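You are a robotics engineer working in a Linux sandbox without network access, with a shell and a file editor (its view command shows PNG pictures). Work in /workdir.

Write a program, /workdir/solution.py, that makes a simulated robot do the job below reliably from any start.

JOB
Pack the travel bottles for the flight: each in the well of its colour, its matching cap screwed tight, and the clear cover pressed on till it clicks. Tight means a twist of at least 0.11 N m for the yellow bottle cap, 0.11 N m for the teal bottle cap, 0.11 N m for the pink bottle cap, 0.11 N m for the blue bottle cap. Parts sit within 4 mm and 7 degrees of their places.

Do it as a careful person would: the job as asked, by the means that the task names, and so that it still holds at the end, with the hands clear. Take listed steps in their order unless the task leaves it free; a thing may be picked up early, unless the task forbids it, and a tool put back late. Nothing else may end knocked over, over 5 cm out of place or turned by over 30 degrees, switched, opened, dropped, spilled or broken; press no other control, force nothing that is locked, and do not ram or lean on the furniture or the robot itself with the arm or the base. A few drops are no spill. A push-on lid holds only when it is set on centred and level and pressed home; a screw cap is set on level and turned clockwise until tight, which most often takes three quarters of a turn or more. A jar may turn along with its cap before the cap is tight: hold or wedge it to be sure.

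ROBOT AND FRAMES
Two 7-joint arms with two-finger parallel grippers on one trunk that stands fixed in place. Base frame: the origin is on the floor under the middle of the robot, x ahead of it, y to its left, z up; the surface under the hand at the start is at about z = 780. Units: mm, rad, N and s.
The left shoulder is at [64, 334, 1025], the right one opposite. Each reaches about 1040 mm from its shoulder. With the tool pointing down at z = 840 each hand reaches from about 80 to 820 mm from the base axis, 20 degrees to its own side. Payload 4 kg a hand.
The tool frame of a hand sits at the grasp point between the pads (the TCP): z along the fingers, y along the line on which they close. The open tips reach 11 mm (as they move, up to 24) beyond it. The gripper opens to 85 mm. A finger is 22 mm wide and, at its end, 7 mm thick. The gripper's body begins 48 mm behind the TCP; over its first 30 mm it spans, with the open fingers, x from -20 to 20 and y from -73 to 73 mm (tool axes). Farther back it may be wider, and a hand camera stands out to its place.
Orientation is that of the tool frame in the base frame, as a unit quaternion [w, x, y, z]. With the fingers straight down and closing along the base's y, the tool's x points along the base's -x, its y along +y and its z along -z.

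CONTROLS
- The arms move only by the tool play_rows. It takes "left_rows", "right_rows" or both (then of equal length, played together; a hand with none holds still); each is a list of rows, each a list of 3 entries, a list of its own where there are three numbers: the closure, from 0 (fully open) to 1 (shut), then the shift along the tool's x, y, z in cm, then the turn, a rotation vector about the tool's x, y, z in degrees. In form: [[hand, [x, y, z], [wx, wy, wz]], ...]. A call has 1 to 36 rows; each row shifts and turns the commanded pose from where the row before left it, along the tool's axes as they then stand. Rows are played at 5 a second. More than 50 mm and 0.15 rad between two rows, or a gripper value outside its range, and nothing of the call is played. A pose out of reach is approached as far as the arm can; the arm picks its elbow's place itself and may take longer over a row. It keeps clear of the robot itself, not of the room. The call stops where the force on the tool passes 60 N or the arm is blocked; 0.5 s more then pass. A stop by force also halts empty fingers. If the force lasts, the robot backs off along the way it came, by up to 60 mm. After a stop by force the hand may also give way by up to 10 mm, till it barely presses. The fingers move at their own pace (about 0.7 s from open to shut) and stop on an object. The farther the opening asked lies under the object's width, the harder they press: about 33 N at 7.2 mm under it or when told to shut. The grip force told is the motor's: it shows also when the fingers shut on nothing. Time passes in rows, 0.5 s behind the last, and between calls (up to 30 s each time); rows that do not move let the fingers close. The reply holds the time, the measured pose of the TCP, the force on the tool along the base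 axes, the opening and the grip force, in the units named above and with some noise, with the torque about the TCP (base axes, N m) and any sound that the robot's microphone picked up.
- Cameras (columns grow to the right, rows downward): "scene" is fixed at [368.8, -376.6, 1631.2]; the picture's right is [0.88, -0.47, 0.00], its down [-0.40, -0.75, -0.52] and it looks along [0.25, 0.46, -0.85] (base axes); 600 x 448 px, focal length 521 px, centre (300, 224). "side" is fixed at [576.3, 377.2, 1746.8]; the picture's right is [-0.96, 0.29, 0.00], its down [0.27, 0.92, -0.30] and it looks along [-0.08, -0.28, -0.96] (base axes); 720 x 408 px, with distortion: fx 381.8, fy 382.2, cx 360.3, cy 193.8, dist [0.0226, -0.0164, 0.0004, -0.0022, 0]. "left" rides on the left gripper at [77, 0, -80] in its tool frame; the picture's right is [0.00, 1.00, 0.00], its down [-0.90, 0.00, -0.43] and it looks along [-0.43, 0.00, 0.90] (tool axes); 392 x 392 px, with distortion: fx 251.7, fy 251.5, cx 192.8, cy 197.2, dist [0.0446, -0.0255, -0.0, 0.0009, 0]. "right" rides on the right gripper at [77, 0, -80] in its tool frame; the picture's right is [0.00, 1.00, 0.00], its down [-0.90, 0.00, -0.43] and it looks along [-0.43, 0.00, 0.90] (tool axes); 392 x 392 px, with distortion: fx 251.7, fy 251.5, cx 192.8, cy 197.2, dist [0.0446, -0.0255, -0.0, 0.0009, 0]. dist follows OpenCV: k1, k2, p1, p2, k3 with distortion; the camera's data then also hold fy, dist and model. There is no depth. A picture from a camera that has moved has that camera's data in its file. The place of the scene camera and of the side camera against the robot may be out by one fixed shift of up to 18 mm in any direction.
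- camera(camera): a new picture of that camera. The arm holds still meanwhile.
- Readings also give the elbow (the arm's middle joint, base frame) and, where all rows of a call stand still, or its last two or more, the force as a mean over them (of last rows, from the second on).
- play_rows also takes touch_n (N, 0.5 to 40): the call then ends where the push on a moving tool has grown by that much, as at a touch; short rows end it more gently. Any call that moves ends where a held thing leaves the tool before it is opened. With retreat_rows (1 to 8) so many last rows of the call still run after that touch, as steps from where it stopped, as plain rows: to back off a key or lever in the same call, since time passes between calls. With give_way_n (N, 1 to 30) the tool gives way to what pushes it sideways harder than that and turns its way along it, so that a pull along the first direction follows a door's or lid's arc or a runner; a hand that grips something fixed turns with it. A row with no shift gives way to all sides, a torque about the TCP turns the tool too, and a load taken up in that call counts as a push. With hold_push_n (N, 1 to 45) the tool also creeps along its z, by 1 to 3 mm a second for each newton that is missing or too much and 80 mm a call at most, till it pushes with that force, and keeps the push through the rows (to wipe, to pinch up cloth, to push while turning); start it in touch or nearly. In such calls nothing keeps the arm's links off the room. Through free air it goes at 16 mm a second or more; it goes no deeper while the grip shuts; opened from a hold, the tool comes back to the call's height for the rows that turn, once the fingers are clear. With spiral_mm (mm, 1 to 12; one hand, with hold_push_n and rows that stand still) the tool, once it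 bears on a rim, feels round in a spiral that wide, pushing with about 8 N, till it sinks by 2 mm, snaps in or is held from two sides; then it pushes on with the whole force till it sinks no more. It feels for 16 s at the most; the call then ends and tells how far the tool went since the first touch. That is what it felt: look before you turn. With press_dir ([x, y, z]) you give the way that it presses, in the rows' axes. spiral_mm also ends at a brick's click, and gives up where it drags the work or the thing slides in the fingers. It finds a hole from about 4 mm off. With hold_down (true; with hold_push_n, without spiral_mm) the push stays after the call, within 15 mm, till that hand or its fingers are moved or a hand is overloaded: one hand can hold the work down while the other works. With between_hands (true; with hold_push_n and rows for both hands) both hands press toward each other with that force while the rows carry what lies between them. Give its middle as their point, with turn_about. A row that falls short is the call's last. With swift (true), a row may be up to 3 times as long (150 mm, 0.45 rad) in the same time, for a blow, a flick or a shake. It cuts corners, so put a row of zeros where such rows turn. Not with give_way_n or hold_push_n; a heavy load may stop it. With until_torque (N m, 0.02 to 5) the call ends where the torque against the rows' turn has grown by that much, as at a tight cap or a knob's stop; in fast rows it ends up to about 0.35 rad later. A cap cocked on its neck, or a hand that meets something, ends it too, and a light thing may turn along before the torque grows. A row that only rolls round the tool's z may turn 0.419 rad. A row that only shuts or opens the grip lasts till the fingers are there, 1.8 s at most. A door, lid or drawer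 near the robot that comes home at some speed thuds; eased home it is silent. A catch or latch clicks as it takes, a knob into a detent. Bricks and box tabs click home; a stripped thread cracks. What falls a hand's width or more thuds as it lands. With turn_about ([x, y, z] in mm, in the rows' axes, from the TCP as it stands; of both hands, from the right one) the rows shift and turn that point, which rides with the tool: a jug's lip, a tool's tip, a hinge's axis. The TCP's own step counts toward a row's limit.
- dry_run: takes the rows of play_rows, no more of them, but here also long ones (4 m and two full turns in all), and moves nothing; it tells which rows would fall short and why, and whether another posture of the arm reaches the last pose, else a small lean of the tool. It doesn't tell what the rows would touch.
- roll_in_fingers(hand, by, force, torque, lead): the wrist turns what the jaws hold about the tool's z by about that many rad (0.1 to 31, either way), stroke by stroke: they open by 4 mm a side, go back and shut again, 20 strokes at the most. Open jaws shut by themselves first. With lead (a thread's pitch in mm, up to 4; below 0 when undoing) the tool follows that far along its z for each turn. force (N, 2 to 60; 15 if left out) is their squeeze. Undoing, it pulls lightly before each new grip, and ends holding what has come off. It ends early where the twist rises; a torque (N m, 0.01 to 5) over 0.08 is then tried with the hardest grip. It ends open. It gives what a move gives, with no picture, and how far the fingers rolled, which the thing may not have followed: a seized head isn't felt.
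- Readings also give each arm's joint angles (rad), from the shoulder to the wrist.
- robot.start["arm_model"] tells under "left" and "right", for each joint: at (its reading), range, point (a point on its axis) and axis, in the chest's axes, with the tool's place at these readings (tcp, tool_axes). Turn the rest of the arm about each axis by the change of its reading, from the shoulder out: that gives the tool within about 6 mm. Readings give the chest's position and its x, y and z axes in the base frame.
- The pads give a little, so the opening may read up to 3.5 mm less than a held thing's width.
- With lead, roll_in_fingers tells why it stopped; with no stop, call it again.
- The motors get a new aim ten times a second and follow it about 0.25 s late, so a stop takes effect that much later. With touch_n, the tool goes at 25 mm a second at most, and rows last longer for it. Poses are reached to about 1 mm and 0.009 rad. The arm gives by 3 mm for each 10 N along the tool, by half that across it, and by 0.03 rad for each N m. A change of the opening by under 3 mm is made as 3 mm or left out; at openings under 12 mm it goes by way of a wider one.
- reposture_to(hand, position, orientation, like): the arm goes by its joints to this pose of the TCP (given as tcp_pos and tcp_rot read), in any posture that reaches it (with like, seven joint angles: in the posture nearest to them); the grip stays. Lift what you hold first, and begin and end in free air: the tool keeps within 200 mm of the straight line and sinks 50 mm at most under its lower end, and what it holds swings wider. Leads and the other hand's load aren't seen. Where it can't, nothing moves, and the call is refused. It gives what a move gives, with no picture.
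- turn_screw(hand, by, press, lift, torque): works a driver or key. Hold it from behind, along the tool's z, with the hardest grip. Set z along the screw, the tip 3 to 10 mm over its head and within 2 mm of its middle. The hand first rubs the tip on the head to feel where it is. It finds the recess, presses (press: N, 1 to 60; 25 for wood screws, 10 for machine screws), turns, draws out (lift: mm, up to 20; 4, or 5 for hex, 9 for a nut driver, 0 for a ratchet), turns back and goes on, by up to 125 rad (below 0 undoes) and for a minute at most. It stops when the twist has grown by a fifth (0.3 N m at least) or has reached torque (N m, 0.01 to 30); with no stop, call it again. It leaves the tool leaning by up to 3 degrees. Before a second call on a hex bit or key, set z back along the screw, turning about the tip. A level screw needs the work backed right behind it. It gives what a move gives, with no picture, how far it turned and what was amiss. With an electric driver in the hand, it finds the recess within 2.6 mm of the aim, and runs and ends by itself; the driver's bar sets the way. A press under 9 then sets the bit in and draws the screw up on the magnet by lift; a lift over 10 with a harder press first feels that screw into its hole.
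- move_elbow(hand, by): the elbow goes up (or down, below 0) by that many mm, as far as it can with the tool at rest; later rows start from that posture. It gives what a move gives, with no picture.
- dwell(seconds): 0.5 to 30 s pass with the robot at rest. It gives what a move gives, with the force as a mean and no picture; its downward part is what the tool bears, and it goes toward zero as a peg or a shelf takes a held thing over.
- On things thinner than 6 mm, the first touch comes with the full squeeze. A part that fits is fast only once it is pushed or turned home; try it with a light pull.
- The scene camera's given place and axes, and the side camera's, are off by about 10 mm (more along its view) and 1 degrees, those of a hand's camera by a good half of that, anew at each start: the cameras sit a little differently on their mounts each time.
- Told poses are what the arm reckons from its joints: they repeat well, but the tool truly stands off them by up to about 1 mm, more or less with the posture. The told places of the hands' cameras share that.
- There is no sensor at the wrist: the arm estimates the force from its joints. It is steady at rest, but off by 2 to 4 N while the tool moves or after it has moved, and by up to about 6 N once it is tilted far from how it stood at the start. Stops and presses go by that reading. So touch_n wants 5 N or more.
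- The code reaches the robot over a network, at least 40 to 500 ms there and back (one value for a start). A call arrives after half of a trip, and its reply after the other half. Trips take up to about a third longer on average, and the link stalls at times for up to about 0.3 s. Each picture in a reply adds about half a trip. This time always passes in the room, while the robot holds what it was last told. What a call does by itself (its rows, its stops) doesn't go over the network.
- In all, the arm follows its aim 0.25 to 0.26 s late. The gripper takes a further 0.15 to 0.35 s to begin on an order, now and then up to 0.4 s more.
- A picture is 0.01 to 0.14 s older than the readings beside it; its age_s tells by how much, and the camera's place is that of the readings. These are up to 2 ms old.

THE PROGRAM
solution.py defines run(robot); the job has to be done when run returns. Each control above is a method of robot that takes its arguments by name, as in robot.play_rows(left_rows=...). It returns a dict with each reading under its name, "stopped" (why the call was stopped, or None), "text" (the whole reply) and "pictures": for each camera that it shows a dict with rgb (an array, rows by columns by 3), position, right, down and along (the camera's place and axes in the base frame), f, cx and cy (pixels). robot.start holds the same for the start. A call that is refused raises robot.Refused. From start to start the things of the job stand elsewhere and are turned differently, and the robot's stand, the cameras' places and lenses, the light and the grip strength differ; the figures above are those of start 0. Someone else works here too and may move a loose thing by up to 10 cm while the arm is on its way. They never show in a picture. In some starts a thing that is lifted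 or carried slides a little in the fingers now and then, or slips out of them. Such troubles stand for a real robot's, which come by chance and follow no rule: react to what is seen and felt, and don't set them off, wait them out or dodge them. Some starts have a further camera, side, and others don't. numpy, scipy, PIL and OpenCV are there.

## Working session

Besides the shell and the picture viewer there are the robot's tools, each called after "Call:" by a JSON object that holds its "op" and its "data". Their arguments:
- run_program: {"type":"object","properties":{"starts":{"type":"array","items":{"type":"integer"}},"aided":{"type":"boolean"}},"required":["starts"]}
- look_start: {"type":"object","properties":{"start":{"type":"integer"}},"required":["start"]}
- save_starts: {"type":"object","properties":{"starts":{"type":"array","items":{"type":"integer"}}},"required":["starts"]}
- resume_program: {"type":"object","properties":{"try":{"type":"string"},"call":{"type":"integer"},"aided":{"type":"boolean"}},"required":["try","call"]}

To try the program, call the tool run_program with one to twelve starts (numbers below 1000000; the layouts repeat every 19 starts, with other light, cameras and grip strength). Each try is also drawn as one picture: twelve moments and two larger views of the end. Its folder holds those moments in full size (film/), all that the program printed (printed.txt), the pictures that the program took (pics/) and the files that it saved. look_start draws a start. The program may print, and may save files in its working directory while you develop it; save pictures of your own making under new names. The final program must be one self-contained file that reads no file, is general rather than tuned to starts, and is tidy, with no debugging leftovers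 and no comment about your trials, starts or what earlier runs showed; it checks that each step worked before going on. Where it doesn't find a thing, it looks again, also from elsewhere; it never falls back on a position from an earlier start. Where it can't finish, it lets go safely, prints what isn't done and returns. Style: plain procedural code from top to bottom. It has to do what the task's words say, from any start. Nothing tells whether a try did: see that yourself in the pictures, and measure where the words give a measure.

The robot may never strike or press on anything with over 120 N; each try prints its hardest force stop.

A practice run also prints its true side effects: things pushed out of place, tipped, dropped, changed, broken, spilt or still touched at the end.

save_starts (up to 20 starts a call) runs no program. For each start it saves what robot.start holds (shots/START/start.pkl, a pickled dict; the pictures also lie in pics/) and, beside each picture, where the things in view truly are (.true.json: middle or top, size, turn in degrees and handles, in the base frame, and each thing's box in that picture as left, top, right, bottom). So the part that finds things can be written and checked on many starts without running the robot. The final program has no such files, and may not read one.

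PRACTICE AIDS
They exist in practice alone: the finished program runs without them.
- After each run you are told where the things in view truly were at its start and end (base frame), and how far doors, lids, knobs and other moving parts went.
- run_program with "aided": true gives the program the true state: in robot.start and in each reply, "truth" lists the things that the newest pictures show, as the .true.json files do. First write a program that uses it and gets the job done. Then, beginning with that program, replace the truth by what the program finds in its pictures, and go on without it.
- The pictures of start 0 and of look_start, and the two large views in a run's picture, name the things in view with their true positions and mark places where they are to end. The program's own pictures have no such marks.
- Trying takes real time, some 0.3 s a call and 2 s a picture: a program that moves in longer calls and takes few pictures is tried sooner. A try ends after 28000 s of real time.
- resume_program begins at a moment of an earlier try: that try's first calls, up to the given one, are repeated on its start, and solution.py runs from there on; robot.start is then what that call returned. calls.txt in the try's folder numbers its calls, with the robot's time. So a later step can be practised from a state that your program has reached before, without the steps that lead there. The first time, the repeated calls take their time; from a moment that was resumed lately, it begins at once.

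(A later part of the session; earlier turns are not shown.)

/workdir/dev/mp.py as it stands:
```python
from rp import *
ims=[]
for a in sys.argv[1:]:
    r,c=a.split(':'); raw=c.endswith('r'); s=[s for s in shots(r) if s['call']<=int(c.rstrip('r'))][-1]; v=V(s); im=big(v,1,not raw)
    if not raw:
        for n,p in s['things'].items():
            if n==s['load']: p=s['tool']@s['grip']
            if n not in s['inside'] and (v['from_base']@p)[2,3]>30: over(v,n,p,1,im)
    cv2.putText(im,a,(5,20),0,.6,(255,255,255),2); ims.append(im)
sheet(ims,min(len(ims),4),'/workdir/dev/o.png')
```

Call:
{"op": "run_program", "data": {"starts": [307,308,309,310,311,312,313,316,317,318,319,320], "aided": true}}

```text
start 307: the program ran to its end; ended at 1200 s after 494 calls; force stops 0; side effects: none; picture: runs/027_start307/film.png
truly, at the start (base frame, mm): bottle caddy middle [695.0, -110.0, 805.0], turned -90.0 degrees; yellow travel bottle middle [755.0, -410.0, 834.0], turned -90.0 degrees; teal travel bottle middle [645.0, -320.0, 834.0], turned -90.0 degrees; pink travel bottle middle [492.0, -379.0, 798.0], turned -20.0 degrees; blue travel bottle middle [755.0, -320.0, 834.0], turned -90.0 degrees; yellow bottle cap middle [550.0, 141.0, 795.0], turned 179.0 degrees; teal bottle cap middle [625.0, 220.0, 799.0], turned -90.0 degrees; pink bottle cap middle [597.0, 309.0, 799.0], turned 112.0 degrees; blue bottle cap middle [547.0, 211.0, 795.0], turned -89.0 degrees; clear caddy cover middle [795.0, 170.0, 852.0], turned -90.0 degrees
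truly, at the end (base frame, mm): bottle caddy middle [697.0, -111.0, 805.0], turned -91.0 degrees; yellow travel bottle middle [698.0, -27.0, 842.0], turned -95.0 degrees; teal travel bottle middle [697.0, -83.0, 842.0], turned -5.0 degrees; pink travel bottle middle [696.0, -140.0, 842.0], turned -3.0 degrees; blue travel bottle middle [695.0, -195.0, 842.0], turned -5.0 degrees; yellow bottle cap middle [698.0, -27.0, 880.0], turned 130.0 degrees; teal bottle cap middle [697.0, -83.0, 880.0], turned -51.0 degrees; pink bottle cap middle [696.0, -140.0, 880.0], turned 24.0 degrees; blue bottle cap middle [695.0, -195.0, 880.0], turned -147.0 degrees; clear caddy cover middle [697.0, -111.0, 861.0], turned -91.0 degrees; left hasp middle [544.0, -840.0, 873.0], turned to 100.0 degrees (shut 0.0, open 100.0)
truly, parts that move: left hasp turns from 0 (shut) to 100 (open) degrees: 100 at the start, 100 to 100 on the way, 100 at the end; iron heat dial turns from 0 (shut) to 270 (open) degrees: 0 at the start, 0 to 0 on the way, 0 at the end
inside 9 calls 494 pics 75 cpu 72 ['408:ped in row 8 (right hand): the held thin'] 1 []

start 308: the program ran to its end; ended at 869 s after 392 calls; force stops 0; side effects: none; picture: runs/027_start308/film.png
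truly, at the start (base frame, mm): bottle caddy middle [605.0, -1.0, 805.0], turned -92.0 degrees; yellow travel bottle middle [653.0, -303.0, 834.0], turned -92.0 degrees; teal travel bottle middle [547.0, -208.0, 834.0], turned -92.0 degrees; pink travel bottle middle [543.0, -298.0, 834.0], turned -92.0 degrees; blue travel bottle middle [657.0, -213.0, 834.0], turned -92.0 degrees; yellow bottle cap middle [583.0, 413.0, 799.0], turned 84.0 degrees; teal bottle cap middle [549.0, 332.0, 799.0], turned -92.0 degrees; pink bottle cap middle [606.0, 260.0, 799.0], turned -92.0 degrees; blue bottle cap middle [531.0, 413.0, 799.0], turned -138.0 degrees; clear caddy cover middle [716.0, 275.0, 852.0], turned -92.0 degrees; grey felt board middle [635.0, -2.0, 784.0], turned -92.0 degrees
truly, at the end (base frame, mm): bottle caddy middle [607.0, 0.0, 805.0], turned -93.0 degrees; yellow travel bottle middle [611.0, 83.0, 842.0], turned -97.0 degrees; teal travel bottle middle [608.0, 27.0, 842.0], turned -7.0 degrees; pink travel bottle middle [605.0, -28.0, 842.0], turned -7.0 degrees; blue travel bottle middle [602.0, -84.0, 842.0], turned -7.0 degrees; yellow bottle cap middle [611.0, 83.0, 880.0], turned 58.0 degrees; teal bottle cap middle [608.0, 27.0, 880.0], turned -104.0 degrees; pink bottle cap middle [605.0, -28.0, 880.0], turned -56.0 degrees; blue bottle cap middle [602.0, -84.0, 880.0], turned -157.0 degrees; clear caddy cover middle [607.0, 0.0, 861.0], turned -93.0 degrees; left hasp middle [494.0, -740.0, 873.0], turned to 100.0 degrees (shut 0.0, open 100.0); iron heat dial middle [795.0, -535.0, 865.0], turned to 0.0 degrees (shut 0.0, open 270.0); iron middle [780.0, -535.0, 862.0], turned 0.0 degrees; silicone iron rest middle [780.0, -535.0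, 783.0], turned 0.0 degrees
truly, parts that move: left hasp turns from 0 (shut) to 100 (open) degrees: 100 at the start, 100 to 100 on the way, 100 at the end; iron heat dial turns from 0 (shut) to 270 (open) degrees: 0 at the start, 0 to 0 on the way, 0 at the end
inside 9 calls 392 pics 59 cpu 61 [] 0 []

start 309: the program ran to its end; ended at 1060 s after 497 calls; force stops 0; side effects: none; picture: runs/027_start309/film.png
truly, at the start (base frame, mm): bottle caddy middle [645.0, -160.0, 805.0], turned -90.0 degrees; yellow travel bottle middle [436.0, -454.0, 798.0], turned 9.0 degrees; teal travel bottle middle [439.0, -385.0, 798.0], turned -161.0 degrees; pink travel bottle middle [595.0, -460.0, 834.0], turned -90.0 degrees; blue travel bottle middle [705.0, -370.0, 834.0], turned -90.0 degrees; yellow bottle cap middle [498.0, -112.0, 795.0], turned -169.0 degrees; teal bottle cap middle [501.0, 211.0, 796.0], turned -90.0 degrees; pink bottle cap middle [498.0, 97.0, 795.0], turned 62.0 degrees; blue bottle cap middle [565.0, 100.0, 799.0], turned -90.0 degrees; clear caddy cover middle [745.0, 120.0, 852.0], turned -90.0 degrees
truly, at the end (base frame, mm): bottle caddy middle [649.0, -161.0, 805.0], turned -91.0 degrees; yellow travel bottle middle [649.0, -77.0, 842.0], turned 85.0 degrees; teal travel bottle middle [649.0, -133.0, 842.0], turned -5.0 degrees; pink travel bottle middle [648.0, -189.0, 842.0], turned -5.0 degrees; blue travel bottle middle [648.0, -245.0, 842.0], turned -5.0 degrees; yellow bottle cap middle [649.0, -77.0, 880.0], turned 160.0 degrees; teal bottle cap middle [649.0, -133.0, 880.0], turned -166.0 degrees; pink bottle cap middle [648.0, -189.0, 880.0], turned 111.0 degrees; blue bottle cap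 middle [648.0, -245.0, 880.0], turned -140.0 degrees; clear caddy cover middle [649.0, -161.0, 861.0], turned -90.0 degrees; iron heat dial middle [795.0, -685.0, 865.0], turned to 0.0 degrees (shut 0.0, open 270.0); denim shorts middle [800.0, 491.0, 783.0], its own corners (two of the hem, then the upper outer ends) [[510.0, 301.0, 782.0], [1090.0, 301.0, 782.0], [988.0, 669.0, 783.0], [613.0, 669.0, 786.0]], the middle of its top edge [800.0, 669.0, 782.0], 100% lying open
truly, parts that move: iron heat dial turns from 0 (shut) to 270 (open) degrees: 0 at the start, 0 to 0 on the way, 0 at the end
inside 9 calls 497 pics 75 cpu 79 ['343:fingers did not get the pink cap'] 1 ['288al cap', '371nk cap']

start 310: the program ran to its end; ended at 468 s after 356 calls; force stops 0; side effects: none; picture: runs/027_start310/film.png
truly, at the start (base frame, mm): bottle caddy middle [695.0, -160.0, 805.0], turned -90.0 degrees; yellow travel bottle middle [755.0, -460.0, 834.0], turned -90.0 degrees; teal travel bottle middle [645.0, -370.0, 834.0], turned -90.0 degrees; pink travel bottle middle [645.0, -460.0, 834.0], turned -90.0 degrees; blue travel bottle middle [755.0, -370.0, 834.0], turned -90.0 degrees; yellow bottle cap middle [548.0, 62.0, 795.0], turned -130.0 degrees; teal bottle cap middle [673.0, 253.0, 799.0], turned -4.0 degrees; pink bottle cap middle [685.0, 100.0, 799.0], turned -90.0 degrees; blue bottle cap middle [615.0, 100.0, 799.0], turned -90.0 degrees; clear caddy cover middle [795.0, 120.0, 852.0], turned -90.0 degrees
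truly, at the end (base frame, mm): bottle caddy middle [695.0, -160.0, 805.0], turned -90.0 degrees; yellow travel bottle middle [696.0, -77.0, 842.0], turned -90.0 degrees; teal travel bottle middle [696.0, -132.0, 842.0], turned 1.0 degrees; pink travel bottle middle [696.0, -197.0, 839.0], turned -20.0 degrees; blue travel bottle middle [755.0, -370.0, 834.0], turned -90.0 degrees; yellow bottle cap middle [548.0, 62.0, 795.0], turned -130.0 degrees; teal bottle cap middle [673.0, 253.0, 799.0], turned -4.0 degrees; pink bottle cap middle [685.0, 100.0, 799.0], turned -90.0 degrees; blue bottle cap middle [615.0, 100.0, 799.0], turned -90.0 degrees; clear caddy cover middle [795.0, 120.0, 852.0], turned -90.0 degrees; denim shorts middle [850.0, 491.0, 783.0], its own corners (two of the hem, then the upper outer ends) [[560.0, 301.0, 782.0], [1140.0, 301.0, 782.0], [1038.0, 669.0, 783.0], [663.0, 669.0, 786.0]], the middle of its top edge [850.0, 669.0, 782.0], 100% lying open
truly, parts that move: iron heat dial turns from 0 (shut) to 270 (open) degrees: 0 at the start, 0 to 0 on the way, 0 at the end
aborted
inside 2 calls 356 pics 98 cpu 97 ['118:ped in row 14 (right hand): the held thi', '161:caddy is not to be seen', '218:pink bottle does not show where it shoul'] 7 []

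start 311: the program ran to its end; ended at 1142 s after 637 calls; force stops 0; side effects: tb pink cap on the floor; picture: runs/027_start311/film.png
truly, at the start (base frame, mm): bottle caddy middle [645.0, -110.0, 805.0], turned -90.0 degrees; yellow travel bottle middle [705.0, -410.0, 834.0], turned -90.0 degrees; teal travel bottle middle [595.0, -320.0, 834.0], turned -90.0 degrees; pink travel bottle middle [595.0, -410.0, 834.0], turned -90.0 degrees; blue travel bottle middle [439.0, -384.0, 798.0], turned -158.0 degrees; yellow bottle cap middle [500.0, -65.0, 795.0], turned 99.0 degrees; teal bottle cap middle [498.0, 121.0, 795.0], turned -143.0 degrees; pink bottle cap middle [497.0, 250.0, 795.0], turned -90.0 degrees; blue bottle cap middle [609.0, 302.0, 799.0], turned 2.0 degrees; clear caddy cover middle [745.0, 170.0, 852.0], turned -90.0 degrees; grey felt board middle [675.0, -110.0, 784.0], turned -90.0 degrees
truly, at the end (base frame, mm): bottle caddy middle [644.0, -110.0, 805.0], turned -91.0 degrees; yellow travel bottle middle [645.0, -26.0, 842.0], turned -95.0 degrees; teal travel bottle middle [644.0, -82.0, 842.0], turned -5.0 degrees; pink travel bottle middle [644.0, -137.0, 842.0], turned -1.0 degrees; blue travel bottle middle [642.0, -194.0, 842.0], turned 175.0 degrees; yellow bottle cap middle [645.0, -26.0, 880.0], turned 58.0 degrees; teal bottle cap middle [644.0, -82.0, 880.0], turned -165.0 degrees; pink bottle cap middle [75.0, -289.0, 10.0], turned 149.0 degrees; blue bottle cap middle [642.0, -194.0, 880.0], turned -1.0 degrees; clear caddy cover middle [745.0, 170.0, 852.0], turned -90.0 degrees; iron heat dial middle [795.0, -635.0, 865.0], turned to 0.0 degrees (shut 0.0, open 270.0); denim shorts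 middle [800.0, 541.0, 783.0], its own corners (two of the hem, then the upper outer ends) [[510.0, 351.0, 782.0], [1090.0, 351.0, 782.0], [988.0, 719.0, 783.0], [613.0, 719.0, 786.0]], the middle of its top edge [800.0, 719.0, 782.0], 100% lying open; iron middle [780.0, -635.0, 862.0], turned 0.0 degrees
truly, parts that move: iron heat dial turns from 0 (shut) to 270 (open) degrees: 0 at the start, 0 to 0 on the way, 0 at the end; left hasp turns from 0 (shut) to 100 (open) degrees: 100 at the start, 100 to 100 on the way, 100 at the end
aborted
inside 7 calls 637 pics 127 cpu 100 ['252:fingers did not get the teal cap', '385:ped in row 14 (right hand): the held thi', '432:pink cap is not to be seen'] 7 []

start 312: the program ran to its end; ended at 1064 s after 427 calls; force stops 0; side effects: none; picture: runs/027_start312/film.png
truly, at the start (base frame, mm): bottle caddy middle [645.0, -110.0, 805.0], turned -90.0 degrees; yellow travel bottle middle [705.0, -410.0, 834.0], turned -90.0 degrees; teal travel bottle middle [595.0, -320.0, 834.0], turned -90.0 degrees; pink travel bottle middle [595.0, -410.0, 834.0], turned -90.0 degrees; blue travel bottle middle [705.0, -320.0, 834.0], turned -90.0 degrees; yellow bottle cap middle [575.0, 80.0, 799.0], turned -90.0 degrees; teal bottle cap middle [575.0, 220.0, 799.0], turned -90.0 degrees; pink bottle cap middle [495.0, -134.0, 794.0], turned 8.0 degrees; blue bottle cap middle [525.0, 304.0, 799.0], turned 22.0 degrees; clear caddy cover middle [745.0, 170.0, 852.0], turned -90.0 degrees; grey felt board middle [675.0, -110.0, 784.0], turned -90.0 degrees
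truly, at the end (base frame, mm): bottle caddy middle [648.0, -112.0, 805.0], turned -91.0 degrees; yellow travel bottle middle [650.0, -28.0, 842.0], turned -95.0 degrees; teal travel bottle middle [649.0, -84.0, 842.0], turned -5.0 degrees; pink travel bottle middle [648.0, -140.0, 842.0], turned -5.0 degrees; blue travel bottle middle [647.0, -196.0, 842.0], turned -5.0 degrees; yellow bottle cap middle [650.0, -28.0, 880.0], turned -140.0 degrees; teal bottle cap middle [649.0, -84.0, 880.0], turned -97.0 degrees; pink bottle cap middle [648.0, -140.0, 880.0], turned -43.0 degrees; blue bottle cap middle [647.0, -196.0, 880.0], turned 30.0 degrees; clear caddy cover middle [648.0, -112.0, 861.0], turned -91.0 degrees; iron heat dial middle [795.0, -635.0, 865.0], turned to 0.0 degrees (shut 0.0, open 270.0); iron middle [780.0, -635.0, 862.0], turned 0.0 degrees; denim shorts middle [800.0, 541.0, 783.0], its own corners (two of the hem, then the upper outer ends) [[510.0, 351.0, 782.0], [1090.0, 351.0, 782.0], [988.0, 719.0, 783.0], [613.0, 719.0, 786.0]], the middle of its top edge [800.0, 719.0, 782.0], 100% lying open
truly, parts that move: iron heat dial turns from 0 (shut) to 270 (open) degrees: 0 at the start, 0 to 0 on the way, 0 at the end
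inside 9 calls 427 pics 62 cpu 63 [] 0 []

start 313: the program ran to its end; ended at 999 s after 477 calls; force stops 0; side effects: none; picture: runs/027_start313/film.png
truly, at the start (base frame, mm): bottle caddy middle [695.0, -60.0, 805.0], turned -90.0 degrees; yellow travel bottle middle [755.0, -360.0, 834.0], turned -90.0 degrees; teal travel bottle middle [645.0, -270.0, 834.0], turned -90.0 degrees; pink travel bottle middle [645.0, -360.0, 834.0], turned -90.0 degrees; blue travel bottle middle [755.0, -270.0, 834.0], turned -90.0 degrees; yellow bottle cap middle [550.0, 199.0, 795.0], turned 150.0 degrees; teal bottle cap middle [625.0, 270.0, 799.0], turned -90.0 degrees; pink bottle cap middle [567.0, 345.0, 799.0], turned -59.0 degrees; blue bottle cap middle [615.0, 200.0, 799.0], turned -90.0 degrees; clear caddy cover middle [795.0, 220.0, 852.0], turned -90.0 degrees; left hasp middle [544.0, -790.0, 873.0], turned to 100.0 degrees (shut 0.0, open 100.0)
truly, at the end (base frame, mm): bottle caddy middle [695.0, -61.0, 805.0], turned -91.0 degrees; yellow travel bottle middle [697.0, 23.0, 842.0], turned -95.0 degrees; teal travel bottle middle [696.0, -33.0, 842.0], turned -5.0 degrees; pink travel bottle middle [695.0, -89.0, 842.0], turned -5.0 degrees; blue travel bottle middle [694.0, -145.0, 842.0], turned -5.0 degrees; yellow bottle cap middle [697.0, 23.0, 880.0], turned 158.0 degrees; teal bottle cap middle [696.0, -33.0, 880.0], turned -126.0 degrees; pink bottle cap middle [695.0, -89.0, 880.0], turned -17.0 degrees; blue bottle cap middle [694.0, -145.0, 880.0], turned -116.0 degrees; clear caddy cover middle [695.0, -61.0, 861.0], turned -91.0 degrees; iron heat dial middle [845.0, -585.0, 865.0], turned to 0.0 degrees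 (shut 0.0, open 270.0)
truly, parts that move: left hasp turns from 0 (shut) to 100 (open) degrees: 100 at the start, 100 to 100 on the way, 100 at the end; iron heat dial turns from 0 (shut) to 270 (open) degrees: 0 at the start, 0 to 0 on the way, 0 at the end
inside 9 calls 477 pics 70 cpu 67 ['347:ped in row 7 (right hand): the held thin', '442:cover does not go down to its place'] 2 []

start 316: the program ran to its end; ended at 1133 s after 475 calls; force stops 0; side effects: none; picture: runs/027_start316/film.png
truly, at the start (base frame, mm): bottle caddy middle [695.0, -10.0, 805.0], turned -90.0 degrees; yellow travel bottle middle [755.0, -310.0, 834.0], turned -90.0 degrees; teal travel bottle middle [488.0, -296.0, 798.0], turned 81.0 degrees; pink travel bottle middle [645.0, -310.0, 834.0], turned -90.0 degrees; blue travel bottle middle [755.0, -220.0, 834.0], turned -90.0 degrees; yellow bottle cap middle [625.0, 180.0, 799.0], turned -90.0 degrees; teal bottle cap middle [548.0, 372.0, 795.0], turned 83.0 degrees; pink bottle cap middle [548.0, -9.0, 795.0], turned 121.0 degrees; blue bottle cap middle [664.0, 396.0, 799.0], turned 165.0 degrees; clear caddy cover middle [795.0, 270.0, 852.0], turned -90.0 degrees
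truly, at the end (base frame, mm): bottle caddy middle [696.0, -11.0, 805.0], turned -91.0 degrees; yellow travel bottle middle [697.0, 73.0, 842.0], turned -95.0 degrees; teal travel bottle middle [696.0, 17.0, 842.0], turned 175.0 degrees; pink travel bottle middle [695.0, -39.0, 842.0], turned -5.0 degrees; blue travel bottle middle [695.0, -95.0, 842.0], turned -5.0 degrees; yellow bottle cap middle [697.0, 73.0, 880.0], turned -78.0 degrees; teal bottle cap middle [696.0, 17.0, 880.0], turned 11.0 degrees; pink bottle cap middle [695.0, -39.0, 880.0], turned 97.0 degrees; blue bottle cap middle [695.0, -95.0, 880.0], turned 130.0 degrees; clear caddy cover middle [696.0, -11.0, 861.0], turned -91.0 degrees; left hasp middle [544.0, -740.0, 873.0], turned to 100.0 degrees (shut 0.0, open 100.0); iron heat dial middle [845.0, -535.0, 865.0], turned to 0.0 degrees (shut 0.0, open 270.0)
truly, parts that move: left hasp turns from 0 (shut) to 100 (open) degrees: 100 at the start, 100 to 100 on the way, 100 at the end; iron heat dial turns from 0 (shut) to 270 (open) degrees: 0 at the start, 0 to 0 on the way, 0 at the end
inside 9 calls 475 pics 71 cpu 72 [] 0 ['464cover']

start 317: the program ran to its end; ended at 970 s after 460 calls; force stops 0; side effects: none; picture: runs/027_start317/film.png
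truly, at the start (base frame, mm): bottle caddy middle [599.0, -53.0, 805.0], turned -90.0 degrees; yellow travel bottle middle [659.0, -353.0, 834.0], turned -90.0 degrees; teal travel bottle middle [393.0, -37.0, 798.0], turned 4.0 degrees; pink travel bottle middle [391.0, -325.0, 798.0], turned 3.0 degrees; blue travel bottle middle [659.0, -263.0, 834.0], turned -90.0 degrees; yellow bottle cap middle [481.0, 356.0, 799.0], turned -162.0 degrees; teal bottle cap middle [529.0, 277.0, 799.0], turned -90.0 degrees; pink bottle cap middle [589.0, 207.0, 799.0], turned -90.0 degrees; blue bottle cap middle [519.0, 207.0, 799.0], turned -90.0 degrees; clear caddy cover middle [699.0, 227.0, 852.0], turned -90.0 degrees; grey felt board middle [629.0, -53.0, 784.0], turned -90.0 degrees; leaflet middle [910.0, -60.0, 913.0], turned -90.0 degrees
truly, at the end (base frame, mm): bottle caddy middle [600.0, -54.0, 805.0], turned -91.0 degrees; yellow travel bottle middle [602.0, 30.0, 842.0], turned -95.0 degrees; teal travel bottle middle [601.0, -26.0, 842.0], turned 85.0 degrees; pink travel bottle middle [600.0, -82.0, 842.0], turned -5.0 degrees; blue travel bottle middle [599.0, -138.0, 842.0], turned -5.0 degrees; yellow bottle cap middle [602.0, 30.0, 880.0], turned -167.0 degrees; teal bottle cap middle [601.0, -26.0, 880.0], turned -88.0 degrees; pink bottle cap middle [600.0, -82.0, 880.0], turned -49.0 degrees; blue bottle cap middle [599.0, -138.0, 880.0], turned -122.0 degrees; clear caddy cover middle [600.0, -54.0, 861.0], turned -91.0 degrees; iron heat dial middle [745.0, -585.0, 865.0], turned to 0.0 degrees (shut 0.0, open 270.0); left hasp middle [444.0, -790.0, 873.0], turned to 100.0 degrees (shut 0.0, open 100.0); iron middle [730.0, -585.0, 862.0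], turned 0.0 degrees; silicone iron rest middle [730.0, -585.0, 783.0], turned 0.0 degrees; denim shorts middle [750.0, 591.0, 783.0], its own corners (two of the hem, then the upper outer ends) [[460.0, 401.0, 782.0], [1040.0, 401.0, 782.0], [938.0, 769.0, 783.0], [563.0, 769.0, 786.0]], the middle of its top edge [750.0, 769.0, 782.0], 100% lying open
truly, parts that move: iron heat dial turns from 0 (shut) to 270 (open) degrees: 0 at the start, 0 to 0 on the way, 0 at the end; left hasp turns from 0 (shut) to 100 (open) degrees: 100 at the start, 100 to 100 on the way, 100 at the end
inside 9 calls 460 pics 68 cpu 69 ['102:ped in row 16 (right hand): the held thi'] 1 []

start 318: the program ran to its end; ended at 898 s after 396 calls; force stops 0; side effects: none; picture: runs/027_start318/film.png
truly, at the start (base frame, mm): bottle caddy middle [679.0, -58.0, 805.0], turned -90.0 degrees; yellow travel bottle middle [741.0, -357.0, 834.0], turned -90.0 degrees; teal travel bottle middle [630.0, -268.0, 834.0], turned -90.0 degrees; pink travel bottle middle [631.0, -358.0, 834.0], turned -90.0 degrees; blue travel bottle middle [740.0, -267.0, 834.0], turned -90.0 degrees; yellow bottle cap middle [608.0, 132.0, 799.0], turned -90.0 degrees; teal bottle cap middle [553.0, 341.0, 799.0], turned -99.0 degrees; pink bottle cap middle [667.0, 202.0, 799.0], turned -90.0 degrees; blue bottle cap middle [597.0, 202.0, 799.0], turned -90.0 degrees; clear caddy cover middle [777.0, 223.0, 852.0], turned -90.0 degrees; grey felt board middle [709.0, -58.0, 784.0], turned -90.0 degrees
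truly, at the end (base frame, mm): bottle caddy middle [679.0, -59.0, 805.0], turned -91.0 degrees; yellow travel bottle middle [680.0, 25.0, 842.0], turned -95.0 degrees; teal travel bottle middle [680.0, -31.0, 842.0], turned -5.0 degrees; pink travel bottle middle [679.0, -87.0, 842.0], turned -5.0 degrees; blue travel bottle middle [678.0, -143.0, 842.0], turned -5.0 degrees; yellow bottle cap middle [680.0, 25.0, 880.0], turned -67.0 degrees; teal bottle cap middle [680.0, -31.0, 880.0], turned -102.0 degrees; pink bottle cap middle [679.0, -87.0, 880.0], turned -60.0 degrees; blue bottle cap middle [678.0, -143.0, 880.0], turned -136.0 degrees; clear caddy cover middle [679.0, -59.0, 861.0], turned -91.0 degrees; left hasp middle [544.0, -790.0, 873.0], turned to 100.0 degrees (shut 0.0, open 100.0); iron heat dial middle [845.0, -585.0, 865.0], turned to 0.0 degrees (shut 0.0, open 270.0)
truly, parts that move: iron heat dial turns from 0 (shut) to 270 (open) degrees: 0 at the start, 0 to 0 on the way, 0 at the end; left hasp turns from 0 (shut) to 100 (open) degrees: 100 at the start, 100 to 100 on the way, 100 at the end
inside 9 calls 396 pics 59 cpu 61 [] 0 []

start 319: the program ran to its end; ended at 890 s after 430 calls; force stops 0; side effects: none; picture: runs/027_start319/film.png
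truly, at the start (base frame, mm): bottle caddy middle [595.0, -110.0, 805.0], turned -90.0 degrees; yellow travel bottle middle [655.0, -410.0, 834.0], turned -90.0 degrees; teal travel bottle middle [545.0, -320.0, 834.0], turned -90.0 degrees; pink travel bottle middle [545.0, -410.0, 834.0], turned -90.0 degrees; blue travel bottle middle [655.0, -320.0, 834.0], turned -90.0 degrees; yellow bottle cap middle [448.0, 41.0, 795.0], turned -55.0 degrees; teal bottle cap middle [507.0, 309.0, 799.0], turned -174.0 degrees; pink bottle cap middle [585.0, 150.0, 799.0], turned -90.0 degrees; blue bottle cap middle [449.0, 129.0, 795.0], turned -93.0 degrees; clear caddy cover middle [695.0, 170.0, 852.0], turned -90.0 degrees; grey felt board middle [625.0, -110.0, 784.0], turned -90.0 degrees
truly, at the end (base frame, mm): bottle caddy middle [595.0, -113.0, 805.0], turned -92.0 degrees; yellow travel bottle middle [597.0, -29.0, 842.0], turned -96.0 degrees; teal travel bottle middle [595.0, -85.0, 842.0], turned -6.0 degrees; pink travel bottle middle [594.0, -141.0, 842.0], turned -6.0 degrees; blue travel bottle middle [592.0, -197.0, 842.0], turned -6.0 degrees; yellow bottle cap middle [597.0, -29.0, 880.0], turned -115.0 degrees; teal bottle cap middle [595.0, -85.0, 880.0], turned -180.0 degrees; pink bottle cap middle [594.0, -141.0, 880.0], turned -142.0 degrees; blue bottle cap middle [592.0, -197.0, 880.0], turned -137.0 degrees; clear caddy cover middle [595.0, -113.0, 861.0], turned -92.0 degrees; iron heat dial middle [745.0, -635.0, 865.0], turned to 0.0 degrees (shut 0.0, open 270.0); iron middle [730.0, -635.0, 862.0], turned 0.0 degrees; denim shorts middle [750.0, 541.0, 783.0], its own corners (two of the hem, then the upper outer ends) [[460.0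, 351.0, 782.0], [1040.0, 351.0, 782.0], [938.0, 719.0, 783.0], [563.0, 719.0, 786.0]], the middle of its top edge [750.0, 719.0, 782.0], 100% lying open; silicone iron rest middle [730.0, -635.0, 783.0], turned 0.0 degrees
truly, parts that move: iron heat dial turns from 0 (shut) to 270 (open) degrees: 0 at the start, 0 to 0 on the way, 0 at the end
inside 9 calls 430 pics 65 cpu 73 [] 0 []

start 320: the program ran to its end; ended at 858 s after 414 calls; force stops 0; side effects: none; picture: runs/027_start320/film.png
truly, at the start (base frame, mm): bottle caddy middle [654.0, -7.0, 805.0], turned -91.0 degrees; yellow travel bottle middle [711.0, -308.0, 834.0], turned -91.0 degrees; teal travel bottle middle [602.0, -216.0, 834.0], turned -91.0 degrees; pink travel bottle middle [601.0, -306.0, 834.0], turned -91.0 degrees; blue travel bottle middle [712.0, -218.0, 834.0], turned -91.0 degrees; yellow bottle cap middle [586.0, 184.0, 799.0], turned -91.0 degrees; teal bottle cap middle [658.0, 406.0, 799.0], turned -23.0 degrees; pink bottle cap middle [647.0, 253.0, 799.0], turned -91.0 degrees; blue bottle cap middle [577.0, 254.0, 799.0], turned -91.0 degrees; clear caddy cover middle [757.0, 272.0, 852.0], turned -91.0 degrees; left hasp middle [544.0, -740.0, 873.0], turned to 100.0 degrees (shut 0.0, open 100.0); grey felt board middle [684.0, -7.0, 784.0], turned -91.0 degrees
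truly, at the end (base frame, mm): bottle caddy middle [654.0, -5.0, 805.0], turned -91.0 degrees; yellow travel bottle middle [655.0, 79.0, 842.0], turned -95.0 degrees; teal travel bottle middle [654.0, 23.0, 842.0], turned -5.0 degrees; pink travel bottle middle [653.0, -33.0, 842.0], turned -5.0 degrees; blue travel bottle middle [652.0, -89.0, 842.0], turned -5.0 degrees; yellow bottle cap middle [655.0, 79.0, 880.0], turned -79.0 degrees; teal bottle cap middle [654.0, 23.0, 880.0], turned -46.0 degrees; pink bottle cap middle [653.0, -33.0, 880.0], turned -51.0 degrees; blue bottle cap middle [652.0, -89.0, 880.0], turned -140.0 degrees; clear caddy cover middle [654.0, -5.0, 861.0], turned -91.0 degrees; left hasp middle [544.0, -740.0, 873.0], turned to 100.0 degrees (shut 0.0, open 100.0); iron heat dial middle [845.0, -535.0, 865.0], turned to 0.0 degrees (shut 0.0, open 270.0)
truly, parts that move: left hasp turns from 0 (shut) to 100 (open) degrees: 100 at the start, 100 to 100 on the way, 100 at the end; iron heat dial turns from 0 (shut) to 270 (open) degrees: 0 at the start, 0 to 0 on the way, 0 at the end
inside 9 calls 414 pics 65 cpu 66 ['124:pink bottle does not stand in its well', '385:cover does not show where it should'] 2 []
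```

```bash
cd /workdir/dev && ./lg 27_310 114 126 a | cut -c1-150; ./lg 27_310 127 230 | grep -v "see caddy" | head -20; ./lg 27_310 120 230 | grep "see caddy" | cut -c1-25 | tr '\n' ' '; echo; echo ---; ./lg 27_311 381 386 a; python mp.py 27_310:124 27_310:218 27_313:432 27_320:124
```

```text
114 . r 3 {'touch_n': 10} [647.1 -458.9 857.5 0.2 0.5 -0.5] w 58.1 F [-0.8 -0.6 0.2] Mz 0.08 
115 . r 2 [647.5 -459.2 857.4 0.2 0. -0.6] w 35.0 F [-0.5 0.8 -0.4] Mz 0.08 
116 . r 3 [648.1 -458.9 882.4 0.2 0. -0.7] w 35.0 F [0.3 0.7 1.4] Mz 0.13 
118 . r 16 [696.9 -207. 970.1 88.4 0.1 0.1] w 22.0 F [-0.8 -1.8 0. ] Mz 0.06 STOP 14
118 TROUBLE STOP 14
119 . r 2 [697.1 -206.5 969.8 88.4 0. 0. ] w 31.9 F [-0.1 -2.7 1.4] Mz 0.04 
121 . r 2 [697.2 -206.9 1027.1 88.4 0. 0. ] w 31.9 F [1.5 0.7 1.2] Mz 0.07 
122 . r 15 [646.1 -158.1 963.4 0.1 -16.8 -0.4] w 84.7 F [-0.4 -1. 1.9] Mz 0.2 
123 see caddy 0.49 [696.9 -158.7 802.7] tilt 0.0 yaw -90.0 ERR [1.9 1.3 -2.3] T0 y-90.0
125 . r 6 [546.4 -158.4 963.7 -0.3 -17. 0.2] w 84.7 F [-1. 1.5 2.2] Mz 0.08 
126 see caddy 0.41 [697.5 -158.6 802.8] tilt 0.0 yaw -90.1 ERR [2.5 1.4 -2.2] T0 y-90.0
161 TROUBLE the caddy is not to be seen
205 TROUBLE the caddy is not to be seen
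211 STEP pink bottle
214 see pink bottle 0.57 [688.5 -221.7 831.5] tilt 0.0 yaw 70.1 ERR [-7.5 -24.7 -7.5] T90 y-20.0
214 plan pink bottle 1 0.0s ('right', ([688.5, -221.7, 855.5, -19.9, 0. , -0. ]), ([696.8, -187.2, 863.9, 90.1, 0. , 0. ]))
218 TROUBLE the pink bottle does not show where it should
123 see caddy 0.49 [696.9 126 see caddy 0.41 [697.5 129 see caddy 0.43 [696.9 132 see caddy 0.33 [696.9 135 see caddy 0.44 [696.4 167 see caddy 0.49 [696.5 170 see caddy 0.39 [697.3 173 see caddy 0.42 [696.6 176 see caddy 0.34 [697.1 179 see caddy 0.47 [696.4 211 see caddy 0.51 [696.8 224 see caddy 0.49 [696.7 227 see caddy 0.38 [697.7 230 see caddy 0.41 [696.6 
---
381 . r 3 {'touch_n': 10} [445.5 112.7 802.2 44.4 -0.2 0.4] w 51.1 F [0.5 0.5 -0.7] Mz -0.04 
382 . r 2 [445.4 113.2 804.1 44.4 -0.2 0.2] w 28.3 F [1.6 1.1 1.6] Mz -0.03 
383 . r 3 [445.4 113. 828.1 44.4 -0.2 0.2] w 28.3 F [2. -0.6 -0.9] Mz -0.25 
385 . r 14 [619.5 -138.4 935.4 -0.6 0.3 0.1] w 15.1 F [0.4 0.9 -0.8] Mz -0.18 STOP 14
385 TROUBLE STOP 14
386 . r 2 [619.4 -138.5 935.1 -0.6 0.2 0.1] w 25.2 F [0.3 0.8 -0.3] Mz -0.12 
```

View /workdir/dev/o.png

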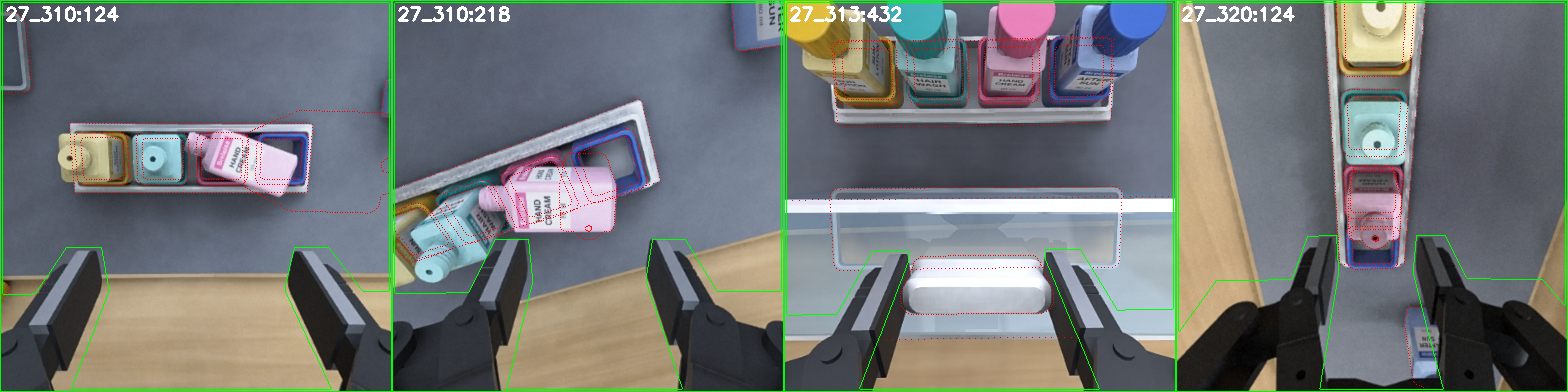

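```bash
cd /workdir/dev && ./lg 27_309 280 296 a | cut -c1-130; echo; ./lg 27_313 428 443 a | cut -c1-130; echo; ./lg 27_316 462 469 a | cut -c1-130; echo; ./lg 27_320 118 125 | cut -c1-130
```

```text
280 . r 1 [488.6 -479.5 1099.8 -0.3 -0.2 -0.1] w 85.1 F [-1.7 -1.9 0.4] Mz -0.27 
281 . r 22 [383.9 84.9 873.6 45.4 0.3 0.1] w 51.2 F [-1. -1.2 0.4] Mz -0.19 
282 follow teal cap 0.74 [0.7 0.6 1.3] [383.7 82.1 785.7] tilt 0.2 yaw -59.7 ERR [-0.3 -1.9 -4.3] T0 y-115.0
283 . r 3 {'touch_n': 10} [383.4 82.3 803.3 45.4 0. -0.4] w 51.2 F [0.3 -0.6 1.1] Mz 0.06 
284 . r 2 [383.5 82.4 803.6 45.4 0. -0.4] w 28.8 F [0.5 -0.3 1.2] Mz 0.0 
285 . r 3 [383.6 82.2 828.5 45.4 0. -0.4] w 28.8 F [-0.3 0.4 -0.7] Mz -0.34 
287 . r 13 [619.6 -135. 935.1 -0.7 -0. -0.1] w 28.8 F [0.3 2.2 0.2] Mz -0.17 
288 grip teal cap shift [0. 0.9 -0.8] turn [0. 0. -0.] 0.91 [619.6 -136. 917.9] tilt 0.1 yaw -90.7 ERR [-1.4 -1. -4.1] T0 y-161.0
288 follow caddy 0.52 [0.9 -0.1 -0.1] [645.8 -162.1 803.9] tilt 0.1 yaw -90.3 ERR [0.8 -1.1 -1.1] T0 y-90.0
288 follow mouth 1.00 [0.7 -0.5 0. ] [646.7 -134.6 840.9] tilt 0.1 yaw -90.3
288 neck [0.7 -0.5 0. ] 1.00 [646.7 -134.6 840.9] tilt 0.1 yaw -90.3 ERR [0.7 -1.6 -1.1] T0 y0.0
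289 . r 4 [647.1 -133.3 935.9 -0.1 -0.1 0.3] w 28.8 F [-1.7 1.7 -0.4] Mz -0.18 
290 . r 2 {'touch_n': 6} [646.8 -133.6 910.3 -0.1 0.2 -0.2] w 28.8 F [-2.1 -0.6 0.3] Mz -0.01 STOP 2
291 . r 3 [644.5 -133.2 917.2 -0.6 0.1 -0.2] w 28.8 F [-0.1 -0.1 0.7] Mz -0.27 
292 . r 1 {'touch_n': 6} [644.4 -134.1 900.1 -0.7 -0.1 0.1] w 28.8 F [1. -0.4 0.4] Mz 0.11 STOP 1
292 lowered teal cap [-2.3 -0.4 -2.5] FELT
293 . r 2 [644.4 -134.1 900.1 -0.7 -0.1 0.1] w 37.5 F [1.3 -0.4 0.2] Mz 0.1 
294 . r 4 [644.9 -133.8 955.1 -0.7 -0.1 0.1] w 37.5 F [-1. 1. 2.1] Mz -0.25 
296 . r 1 [645. -133.8 955. -0.7 -0.1 0.1] w 37.5 F [-1.1 1.1 2.1] Mz -0.25 

429 . l 16 [565.3 -59.9 937.4 -0.9 -20. -0.2] w 59.1 F [-0.3 -1.1 -1.6] Mz 0.04 
430 grip cover shift [-0.9 0.2 1. ] turn [-0.2 0. 0.4] 0.59 [567.9 -60.4 873.7] tilt 0.3 yaw -91.4 ERR [0.9 -0.4 0.7] T1 y-91.0
430 follow caddy 0.54 [2.6 0.4 0.1] [696.7 -61.2 803.2] tilt 0.2 yaw -91.3 ERR [1.7 -0.2 -1.8] T0 y-91.0
431 . l 8 [695.5 -59.8 1042.7 -0.5 -20.3 -0.3] w 59.1 F [-0.2 0.3 -1.4] Mz -0.08 
432 . l 4 {'touch_n': 6} [694.5 -61.7 942.7 -1.1 -20.2 -0.3] w 57.9 F [1.4 0.2 -2.4] Mz -0.06 STOP 4
433 . l 3 [693. -60.3 948.7 -0.8 -19.7 0. ] w 57.9 F [0.4 -0.5 -2.4] Mz -0.03 
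434 . l 1 {'touch_n': 6} [692.6 -60.8 932.7 -0.8 -19.8 0. ] w 57.6 F [1. -0.3 -0.4] Mz 0.11 STOP 1
435 . l 3 [695.8 -60.1 938.3 -0.7 -19.8 -0.1] w 57.6 F [-0.7 -0.3 -3.4] Mz -0.07 
436 . l 1 {'touch_n': 6} [695.3 -60.7 934.4 -0.8 -20.3 0.2] w 57.6 F [-2.2 0.5 1.1] Mz 0.01 STOP 1
437 . l 3 [696. -59.5 939.6 -1.1 -19.3 -0.2] w 57.6 F [1.5 -1.1 -2.6] Mz 0.05 
438 . l 1 {'touch_n': 6} [694.2 -59.6 933.5 -1.1 -19.6 -0.2] w 57.6 F [-0.6 -1.2 -0.1] Mz -0.02 STOP 1
439 . l 3 [695.5 -60.4 939.2 -0.7 -19.8 -0.1] w 57.6 F [0.8 0.1 -2.8] Mz -0.09 
440 . l 1 {'touch_n': 6} [694.6 -62. 934. -0.9 -19.9 0.5] w 57.6 F [-1.8 1.1 0.5] Mz -0.04 STOP 1
441 . l 3 [695.8 -60.9 939.5 -0.7 -19.8 -0.2] w 57.6 F [1.2 0.4 -1.9] Mz -0.26 
442 . l 1 {'touch_n': 6} [694.4 -61.1 933.5 -0.5 -19.7 -0.3] w 57.6 F [-0.8 1.1 -1. ] Mz -0.1 STOP 1
442 TROUBLE the cover does not go down to its place
443 . l 3 [695.1 -60.9 953.5 -0.5 -19.8 -0.5] w 57.6 F [0.2 0.1 -1.6] Mz -0.1 

463 . l 16 [567.1 -11.2 938.8 -0.8 -19.8 0. ] w 58.7 F [0.9 0.4 -3.1] Mz 0.13 
464 grip cover shift [0.7 0.1 1.7] turn [-0.1 0. 0.2] 0.76 [571.2 -11.3 875. ] tilt 0.2 yaw -91.0 ERR [0.2 -0.3 1. ] T0 y-91.0
464 follow caddy 0.55 [1.7 0.9 0.1] [697.3 -11.2 804.8] tilt 0.2 yaw -90.4 ERR [1.3 -0.2 -0.2] T0 y-91.0
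465 . l 8 [693.4 -9.7 1043.6 -0.5 -19.8 -0. ] w 58.7 F [1.6 1.1 -2.9] Mz -0.17 
466 . l 4 {'touch_n': 6} [693.4 -11.9 935.5 0. -19.8 -0. ] w 58.7 F [0.5 1.8 -3.3] Mz -0.12 STOP 4
467 . l 3 [691.7 -11.3 941.8 0.1 -19.8 -0.1] w 58.7 F [0.6 1.1 -2.8] Mz -0.13 
468 . l 1 {'touch_n': 6} [691.9 -10.8 926.2 -0.3 -19.9 -0.1] w 58.7 F [0.9 -0.2 -0.2] Mz 0.04 STOP 1
468 lowered cover [-1.4 0.2 2.1] FELT
469 . l 12 [691.1 -11.3 924.9 -0.3 -20. -0.2] w 58.7 F [3.4 -1.3 -3.1] Mz -0.05 heard=snap

119 grip pink bottle shift [0.6 0.2 1.4] turn [-0. 0. 0.] 0.81 [653.9 -48.4 945.6] tilt 0.3 yaw -90.4 ERR [-0.1 -1.4 -1.4] T0 y0.0
119 follow caddy 0.68 [-0.2 0.2 -0. ] [654.2 -6. 804.7] tilt 0.1 yaw -90.5 ERR [0.2 1. -0.3] T0 y-91.0
121 lowered pink bottle [0.2 -0.4 -0.8] 
124 follow pink bottle 0.58 [-0.9 -4.7 0.1] [653.1 -38.7 841.8] tilt 0.1 yaw -90.9 ERR [-0.9 -5.7 -0.2] T0 y-1.0
124 TROUBLE the pink bottle does not stand in its well
```

```bash
cd /workdir/dev && cat > s1.py <<'E'
import re,glob,sys,numpy as np
np.set_printoptions(precision=1,suppress=True,linewidth=200)
def vec(s): return [np.array(x.split(),float) for x in re.findall(r'\[([^\]]*)\]',s)]
def yawerr(s):
    m=re.search(r'yaw (\S+) ERR.* y(\S+)',s); return (float(m[1])-float(m[2])+45)%90-45
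kind=sys.argv[1]; R=[]
for d in sorted(sum([glob.glob(f'../runs/0{r}_*') for r in sys.argv[2:]],[])):
    L=[l for l in open(d+'/log.txt') if '   . ' not in l and 'picture' not in l]
    for k,l in enumerate(L):
        if re.search(f'grip .*{kind} shift',l) and 'follow caddy' in L[k+1]:
            low=[x for x in L[k+1:k+6] if 'lowered' in x or 'TROUBLE' in x][0]
            t=L[k+3] if kind=='cap' else L[k+1]
            if 'ERR' not in t: continue
            g,c=vec(l),vec(t); r=np.r_[g[-1],c[-1],c[0][:2],(c[-1]-g[-1])[:2],yawerr(L[k+1])]
            R.append(r)
            if kind=='cover' or 'FELT' in low or 'TROU' in low: print(d[-12:],'load',r[:3],'goal',r[3:6],'moved',r[6:8],'rel',r[8:10],'yaw %.1f %.1f'%(yawerr(l),r[10]),'FELT'*('FELT' in low or 'TROU' in low))
R=np.array(R); print(len(R),R.mean(0),R.std(0),abs(R).max(0),sep='\n')
E
python s1.py cover 26 27; python s1.py cap 23 26 27; python s1.py bottle 23 26 27
```

```text
026_start212 load [ 0.2  1.4 -3.5] goal [-0.1  1.4 -0.9] moved [0.7 0.1] rel [-0.3  0. ] yaw -0.2 0.2 
026_start213 load [0.4 0.2 0.3] goal [ 2.6 -0.1  0.2] moved [ 1.6 -0. ] rel [ 2.2 -0.3] yaw 0.0 -0.3 
026_start217 load [-1.1  3.3 -7.6] goal [-0.2  2.3 -0.7] moved [1.3 0.9] rel [ 0.9 -1. ] yaw 0.7 -0.5 FELT
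026_start219 load [ 0.1 -0.5 -1.8] goal [ 2.3 -0.5 -1.6] moved [3.2 0.6] rel [2.2 0. ] yaw 0.0 -0.4 
027_start307 load [ 1.1 -0.5 -0.7] goal [ 1.5 -0.6 -0.7] moved [1.1 0. ] rel [ 0.4 -0.1] yaw -0.1 0.3 
027_start308 load [-0.   0.6 -0.4] goal [ 0.9  0.3 -1. ] moved [2.2 0.6] rel [ 0.9 -0.3] yaw 0.0 0.0 
027_start309 load [ 0.4  1.1 -0.4] goal [ 1.5  0.8 -1.3] moved [2.8 2.4] rel [ 1.1 -0.3] yaw -0.4 0.7 
027_start312 load [-0.6 -1.2 -1.5] goal [ 0.3 -0.8  0.3] moved [ 1.  -0.5] rel [0.9 0.4] yaw 0.2 -0.1 
027_start313 load [ 0.9 -0.4  0.7] goal [ 1.7 -0.2 -1.8] moved [2.6 0.4] rel [0.8 0.2] yaw -0.4 -0.3 FELT
027_start313 load [ 0.6 -1.1 -1.3] goal [ 1.2 -1.2 -0.5] moved [ 0.4 -1.5] rel [ 0.6 -0.1] yaw 0.4 0.1 
027_start316 load [ 0.2 -0.3  1. ] goal [ 1.3 -0.2 -0.2] moved [1.7 0.9] rel [1.1 0.1] yaw 0.0 0.6 FELT
027_start317 load [0.4 0.  0.9] goal [ 1.5  0.1 -1. ] moved [2.4 0.6] rel [1.1 0.1] yaw 0.7 0.0 
027_start318 load [0.2 0.4 1.4] goal [ 1.2  0.7 -0.7] moved [1.8 1.1] rel [1.  0.3] yaw 0.1 0.7 
027_start319 load [1.6 0.7 1.3] goal [ 1.5  0.7 -0.9] moved [3.9 0.8] rel [-0.1  0. ] yaw 0.6 0.6 
027_start320 load [ 0.2  0.1 -0.2] goal [ 1.5 -0.3 -0.4] moved [ 1.1 -0.5] rel [ 1.3 -0.4] yaw -0.2 -0.1 
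15
[ 0.3  0.3 -0.8  1.2  0.2 -0.7  1.9  0.4  0.9 -0.1  0.1]
[0.6 1.1 2.2 0.7 0.9 0.6 1.  0.9 0.7 0.3 0.4]
[1.6 3.3 7.6 2.6 2.3 1.8 3.9 2.4 2.2 1.  0.7]Traceback (most recent call last):
  File "/workdir/dev/s1.py", line 11, in <module>
    low=[x for x in L[k+1:k+6] if 'lowered' in x or 'TROUBLE' in x][0]
        ~~~~~~~~~~~~~~~~~~~~~~~~~~~~~~~~~~~~~~~~~~~~~~~~~~~~~~~~~~~^^^
IndexError: list index out of range
Traceback (most recent call last):
  File "/workdir/dev/s1.py", line 11, in <module>
    low=[x for x in L[k+1:k+6] if 'lowered' in x or 'TROUBLE' in x][0]
        ~~~~~~~~~~~~~~~~~~~~~~~~~~~~~~~~~~~~~~~~~~~~~~~~~~~~~~~~~~~^^^
IndexError: list index out of range
```

```bash
cd /workdir/dev && sed -i "s/if 'lowered' in x or 'TROUBLE' in x\]\[0\]/if 'lowered' in x or 'TROUBLE' in x]; low=low[0] if low else ''/" s1.py && python s1.py cap 23 26 27; python s1.py bottle 23 26 27; sed -n 466,467p ../runs/027_start316/calls.txt | cut -c1-400; for r in ../runs/02[37]_*; do grep -B1 "lowered cover" $r/log.txt | tr '\n' ' ' | sed -E 's/ +/ /g; s/.* F (\[[^]]*\]).*lowered cover/\1/'; echo; done | tr '\n' ';'
```

```text
027_start309 load [-1.4 -1.  -4.1] goal [ 0.7 -1.6 -1.1] moved [ 0.7 -0.5] rel [ 2.1 -0.6] yaw -19.7 -0.3 FELT
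027_start309 load [-2.3 -1.5 -4. ] goal [ 0.8 -1.6 -1.3] moved [ 0.5 -1.4] rel [ 3.1 -0.1] yaw -25.6 0.4 FELT
107
[-0.1  0.  -0.1  0.1  0.  -0.9 -0.4 -0.2  0.2  0.   0.1]
[1.  0.9 1.3 0.8 0.9 0.6 0.7 0.8 0.8 0.4 0.3]
[3.5 2.3 4.1 2.7 2.3 2.4 2.2 1.8 3.1 1.  0.6]
026_start215 load [-26.8   0.4 -21.4] goal [-0.2 -0.7 -0.8] moved [ 0.4 -1.4] rel [26.6 -1.1] yaw -0.2 0.0 FELT
026_start215 load [-19.5   0.1 -20.8] goal [-0.8  1.1 -1.3] moved [-0.5  1.6] rel [18.7  1. ] yaw 0.5 0.4 FELT
026_start217 load [  0.7   9.2 -14.1] goal [-0.8  0.9 -0.1] moved [ 0.3 -0.4] rel [-1.5 -8.3] yaw 0.5 0.3 FELT
116
[-0.4  0.  -1.1  0.3 -0.2 -0.8 -0.   0.1  0.7 -0.2  0. ]
[3.2 1.3 3.3 0.8 1.  0.5 0.4 0.5 3.  1.2 0.2]
[26.8  9.2 21.4  2.3  2.2  1.9  1.8  1.9 26.6  8.3  0.6]
466 1115.0 s play_rows
467 1116.5 s play_rows
[-2.3 -1.8 2. ] [-0.6 -0.4 0.4] ;[-1.2 0.4 2.1] [-0.5 -0.4 4.4] ;;[0.2 0.9 0.2] [-0.3 -0.1 2.7] ;[ 0.6 1.2 -0.2] [-0.4 0.1 5. ] ;[-1.9 -1. 2.5] [-0.3 -0.5 2.3] ;[ 0.5 2.4 -0.1] [-0.3 0.1 1.8] ;[-0.5 -0.3 0.2] [-0.1 0. 2.6] ;[ 0.3 -1.3 1.3] [-1.4 -0.4 1.3] ;[ 0.1 1.1 -0.1] [-0.3 0.4 2.1] ;[-1. 0.9 1.4] [-0.8 -0.2 3.3] ;[ 1.4 -1.8 -0.4] [-0.6 -0.7 -2.1] ;[-2.4 1. 1.8] [-0.8 0. 1.5] ;[1. 0.3 2.6] [-0.8 -0.3 1.6] ;[1.1 3.4 3.6] [-1.3 -0.2 2.5] ;;;[-1.6 -2.3 0.3] [ 0.8 0.2 -0.4] ;[0. 0. 0.5] [-0.1 0.4 1.6] ;[ 0.9 -0.2 -0.2] [-1.4 0.2 2.1] FELT ;[ 0.3 -1.2 0.4] [-0.4 0.2 2.8] ;[ 0.7 -0.3 1.4] [-0.2 0.1 3.4] ;[-0.5 2.9 2.5] [ 0. -0.6 3.8] ;[ 0.1 0.2 -0.5] [-0.3 -0.3 2.5] ;
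```

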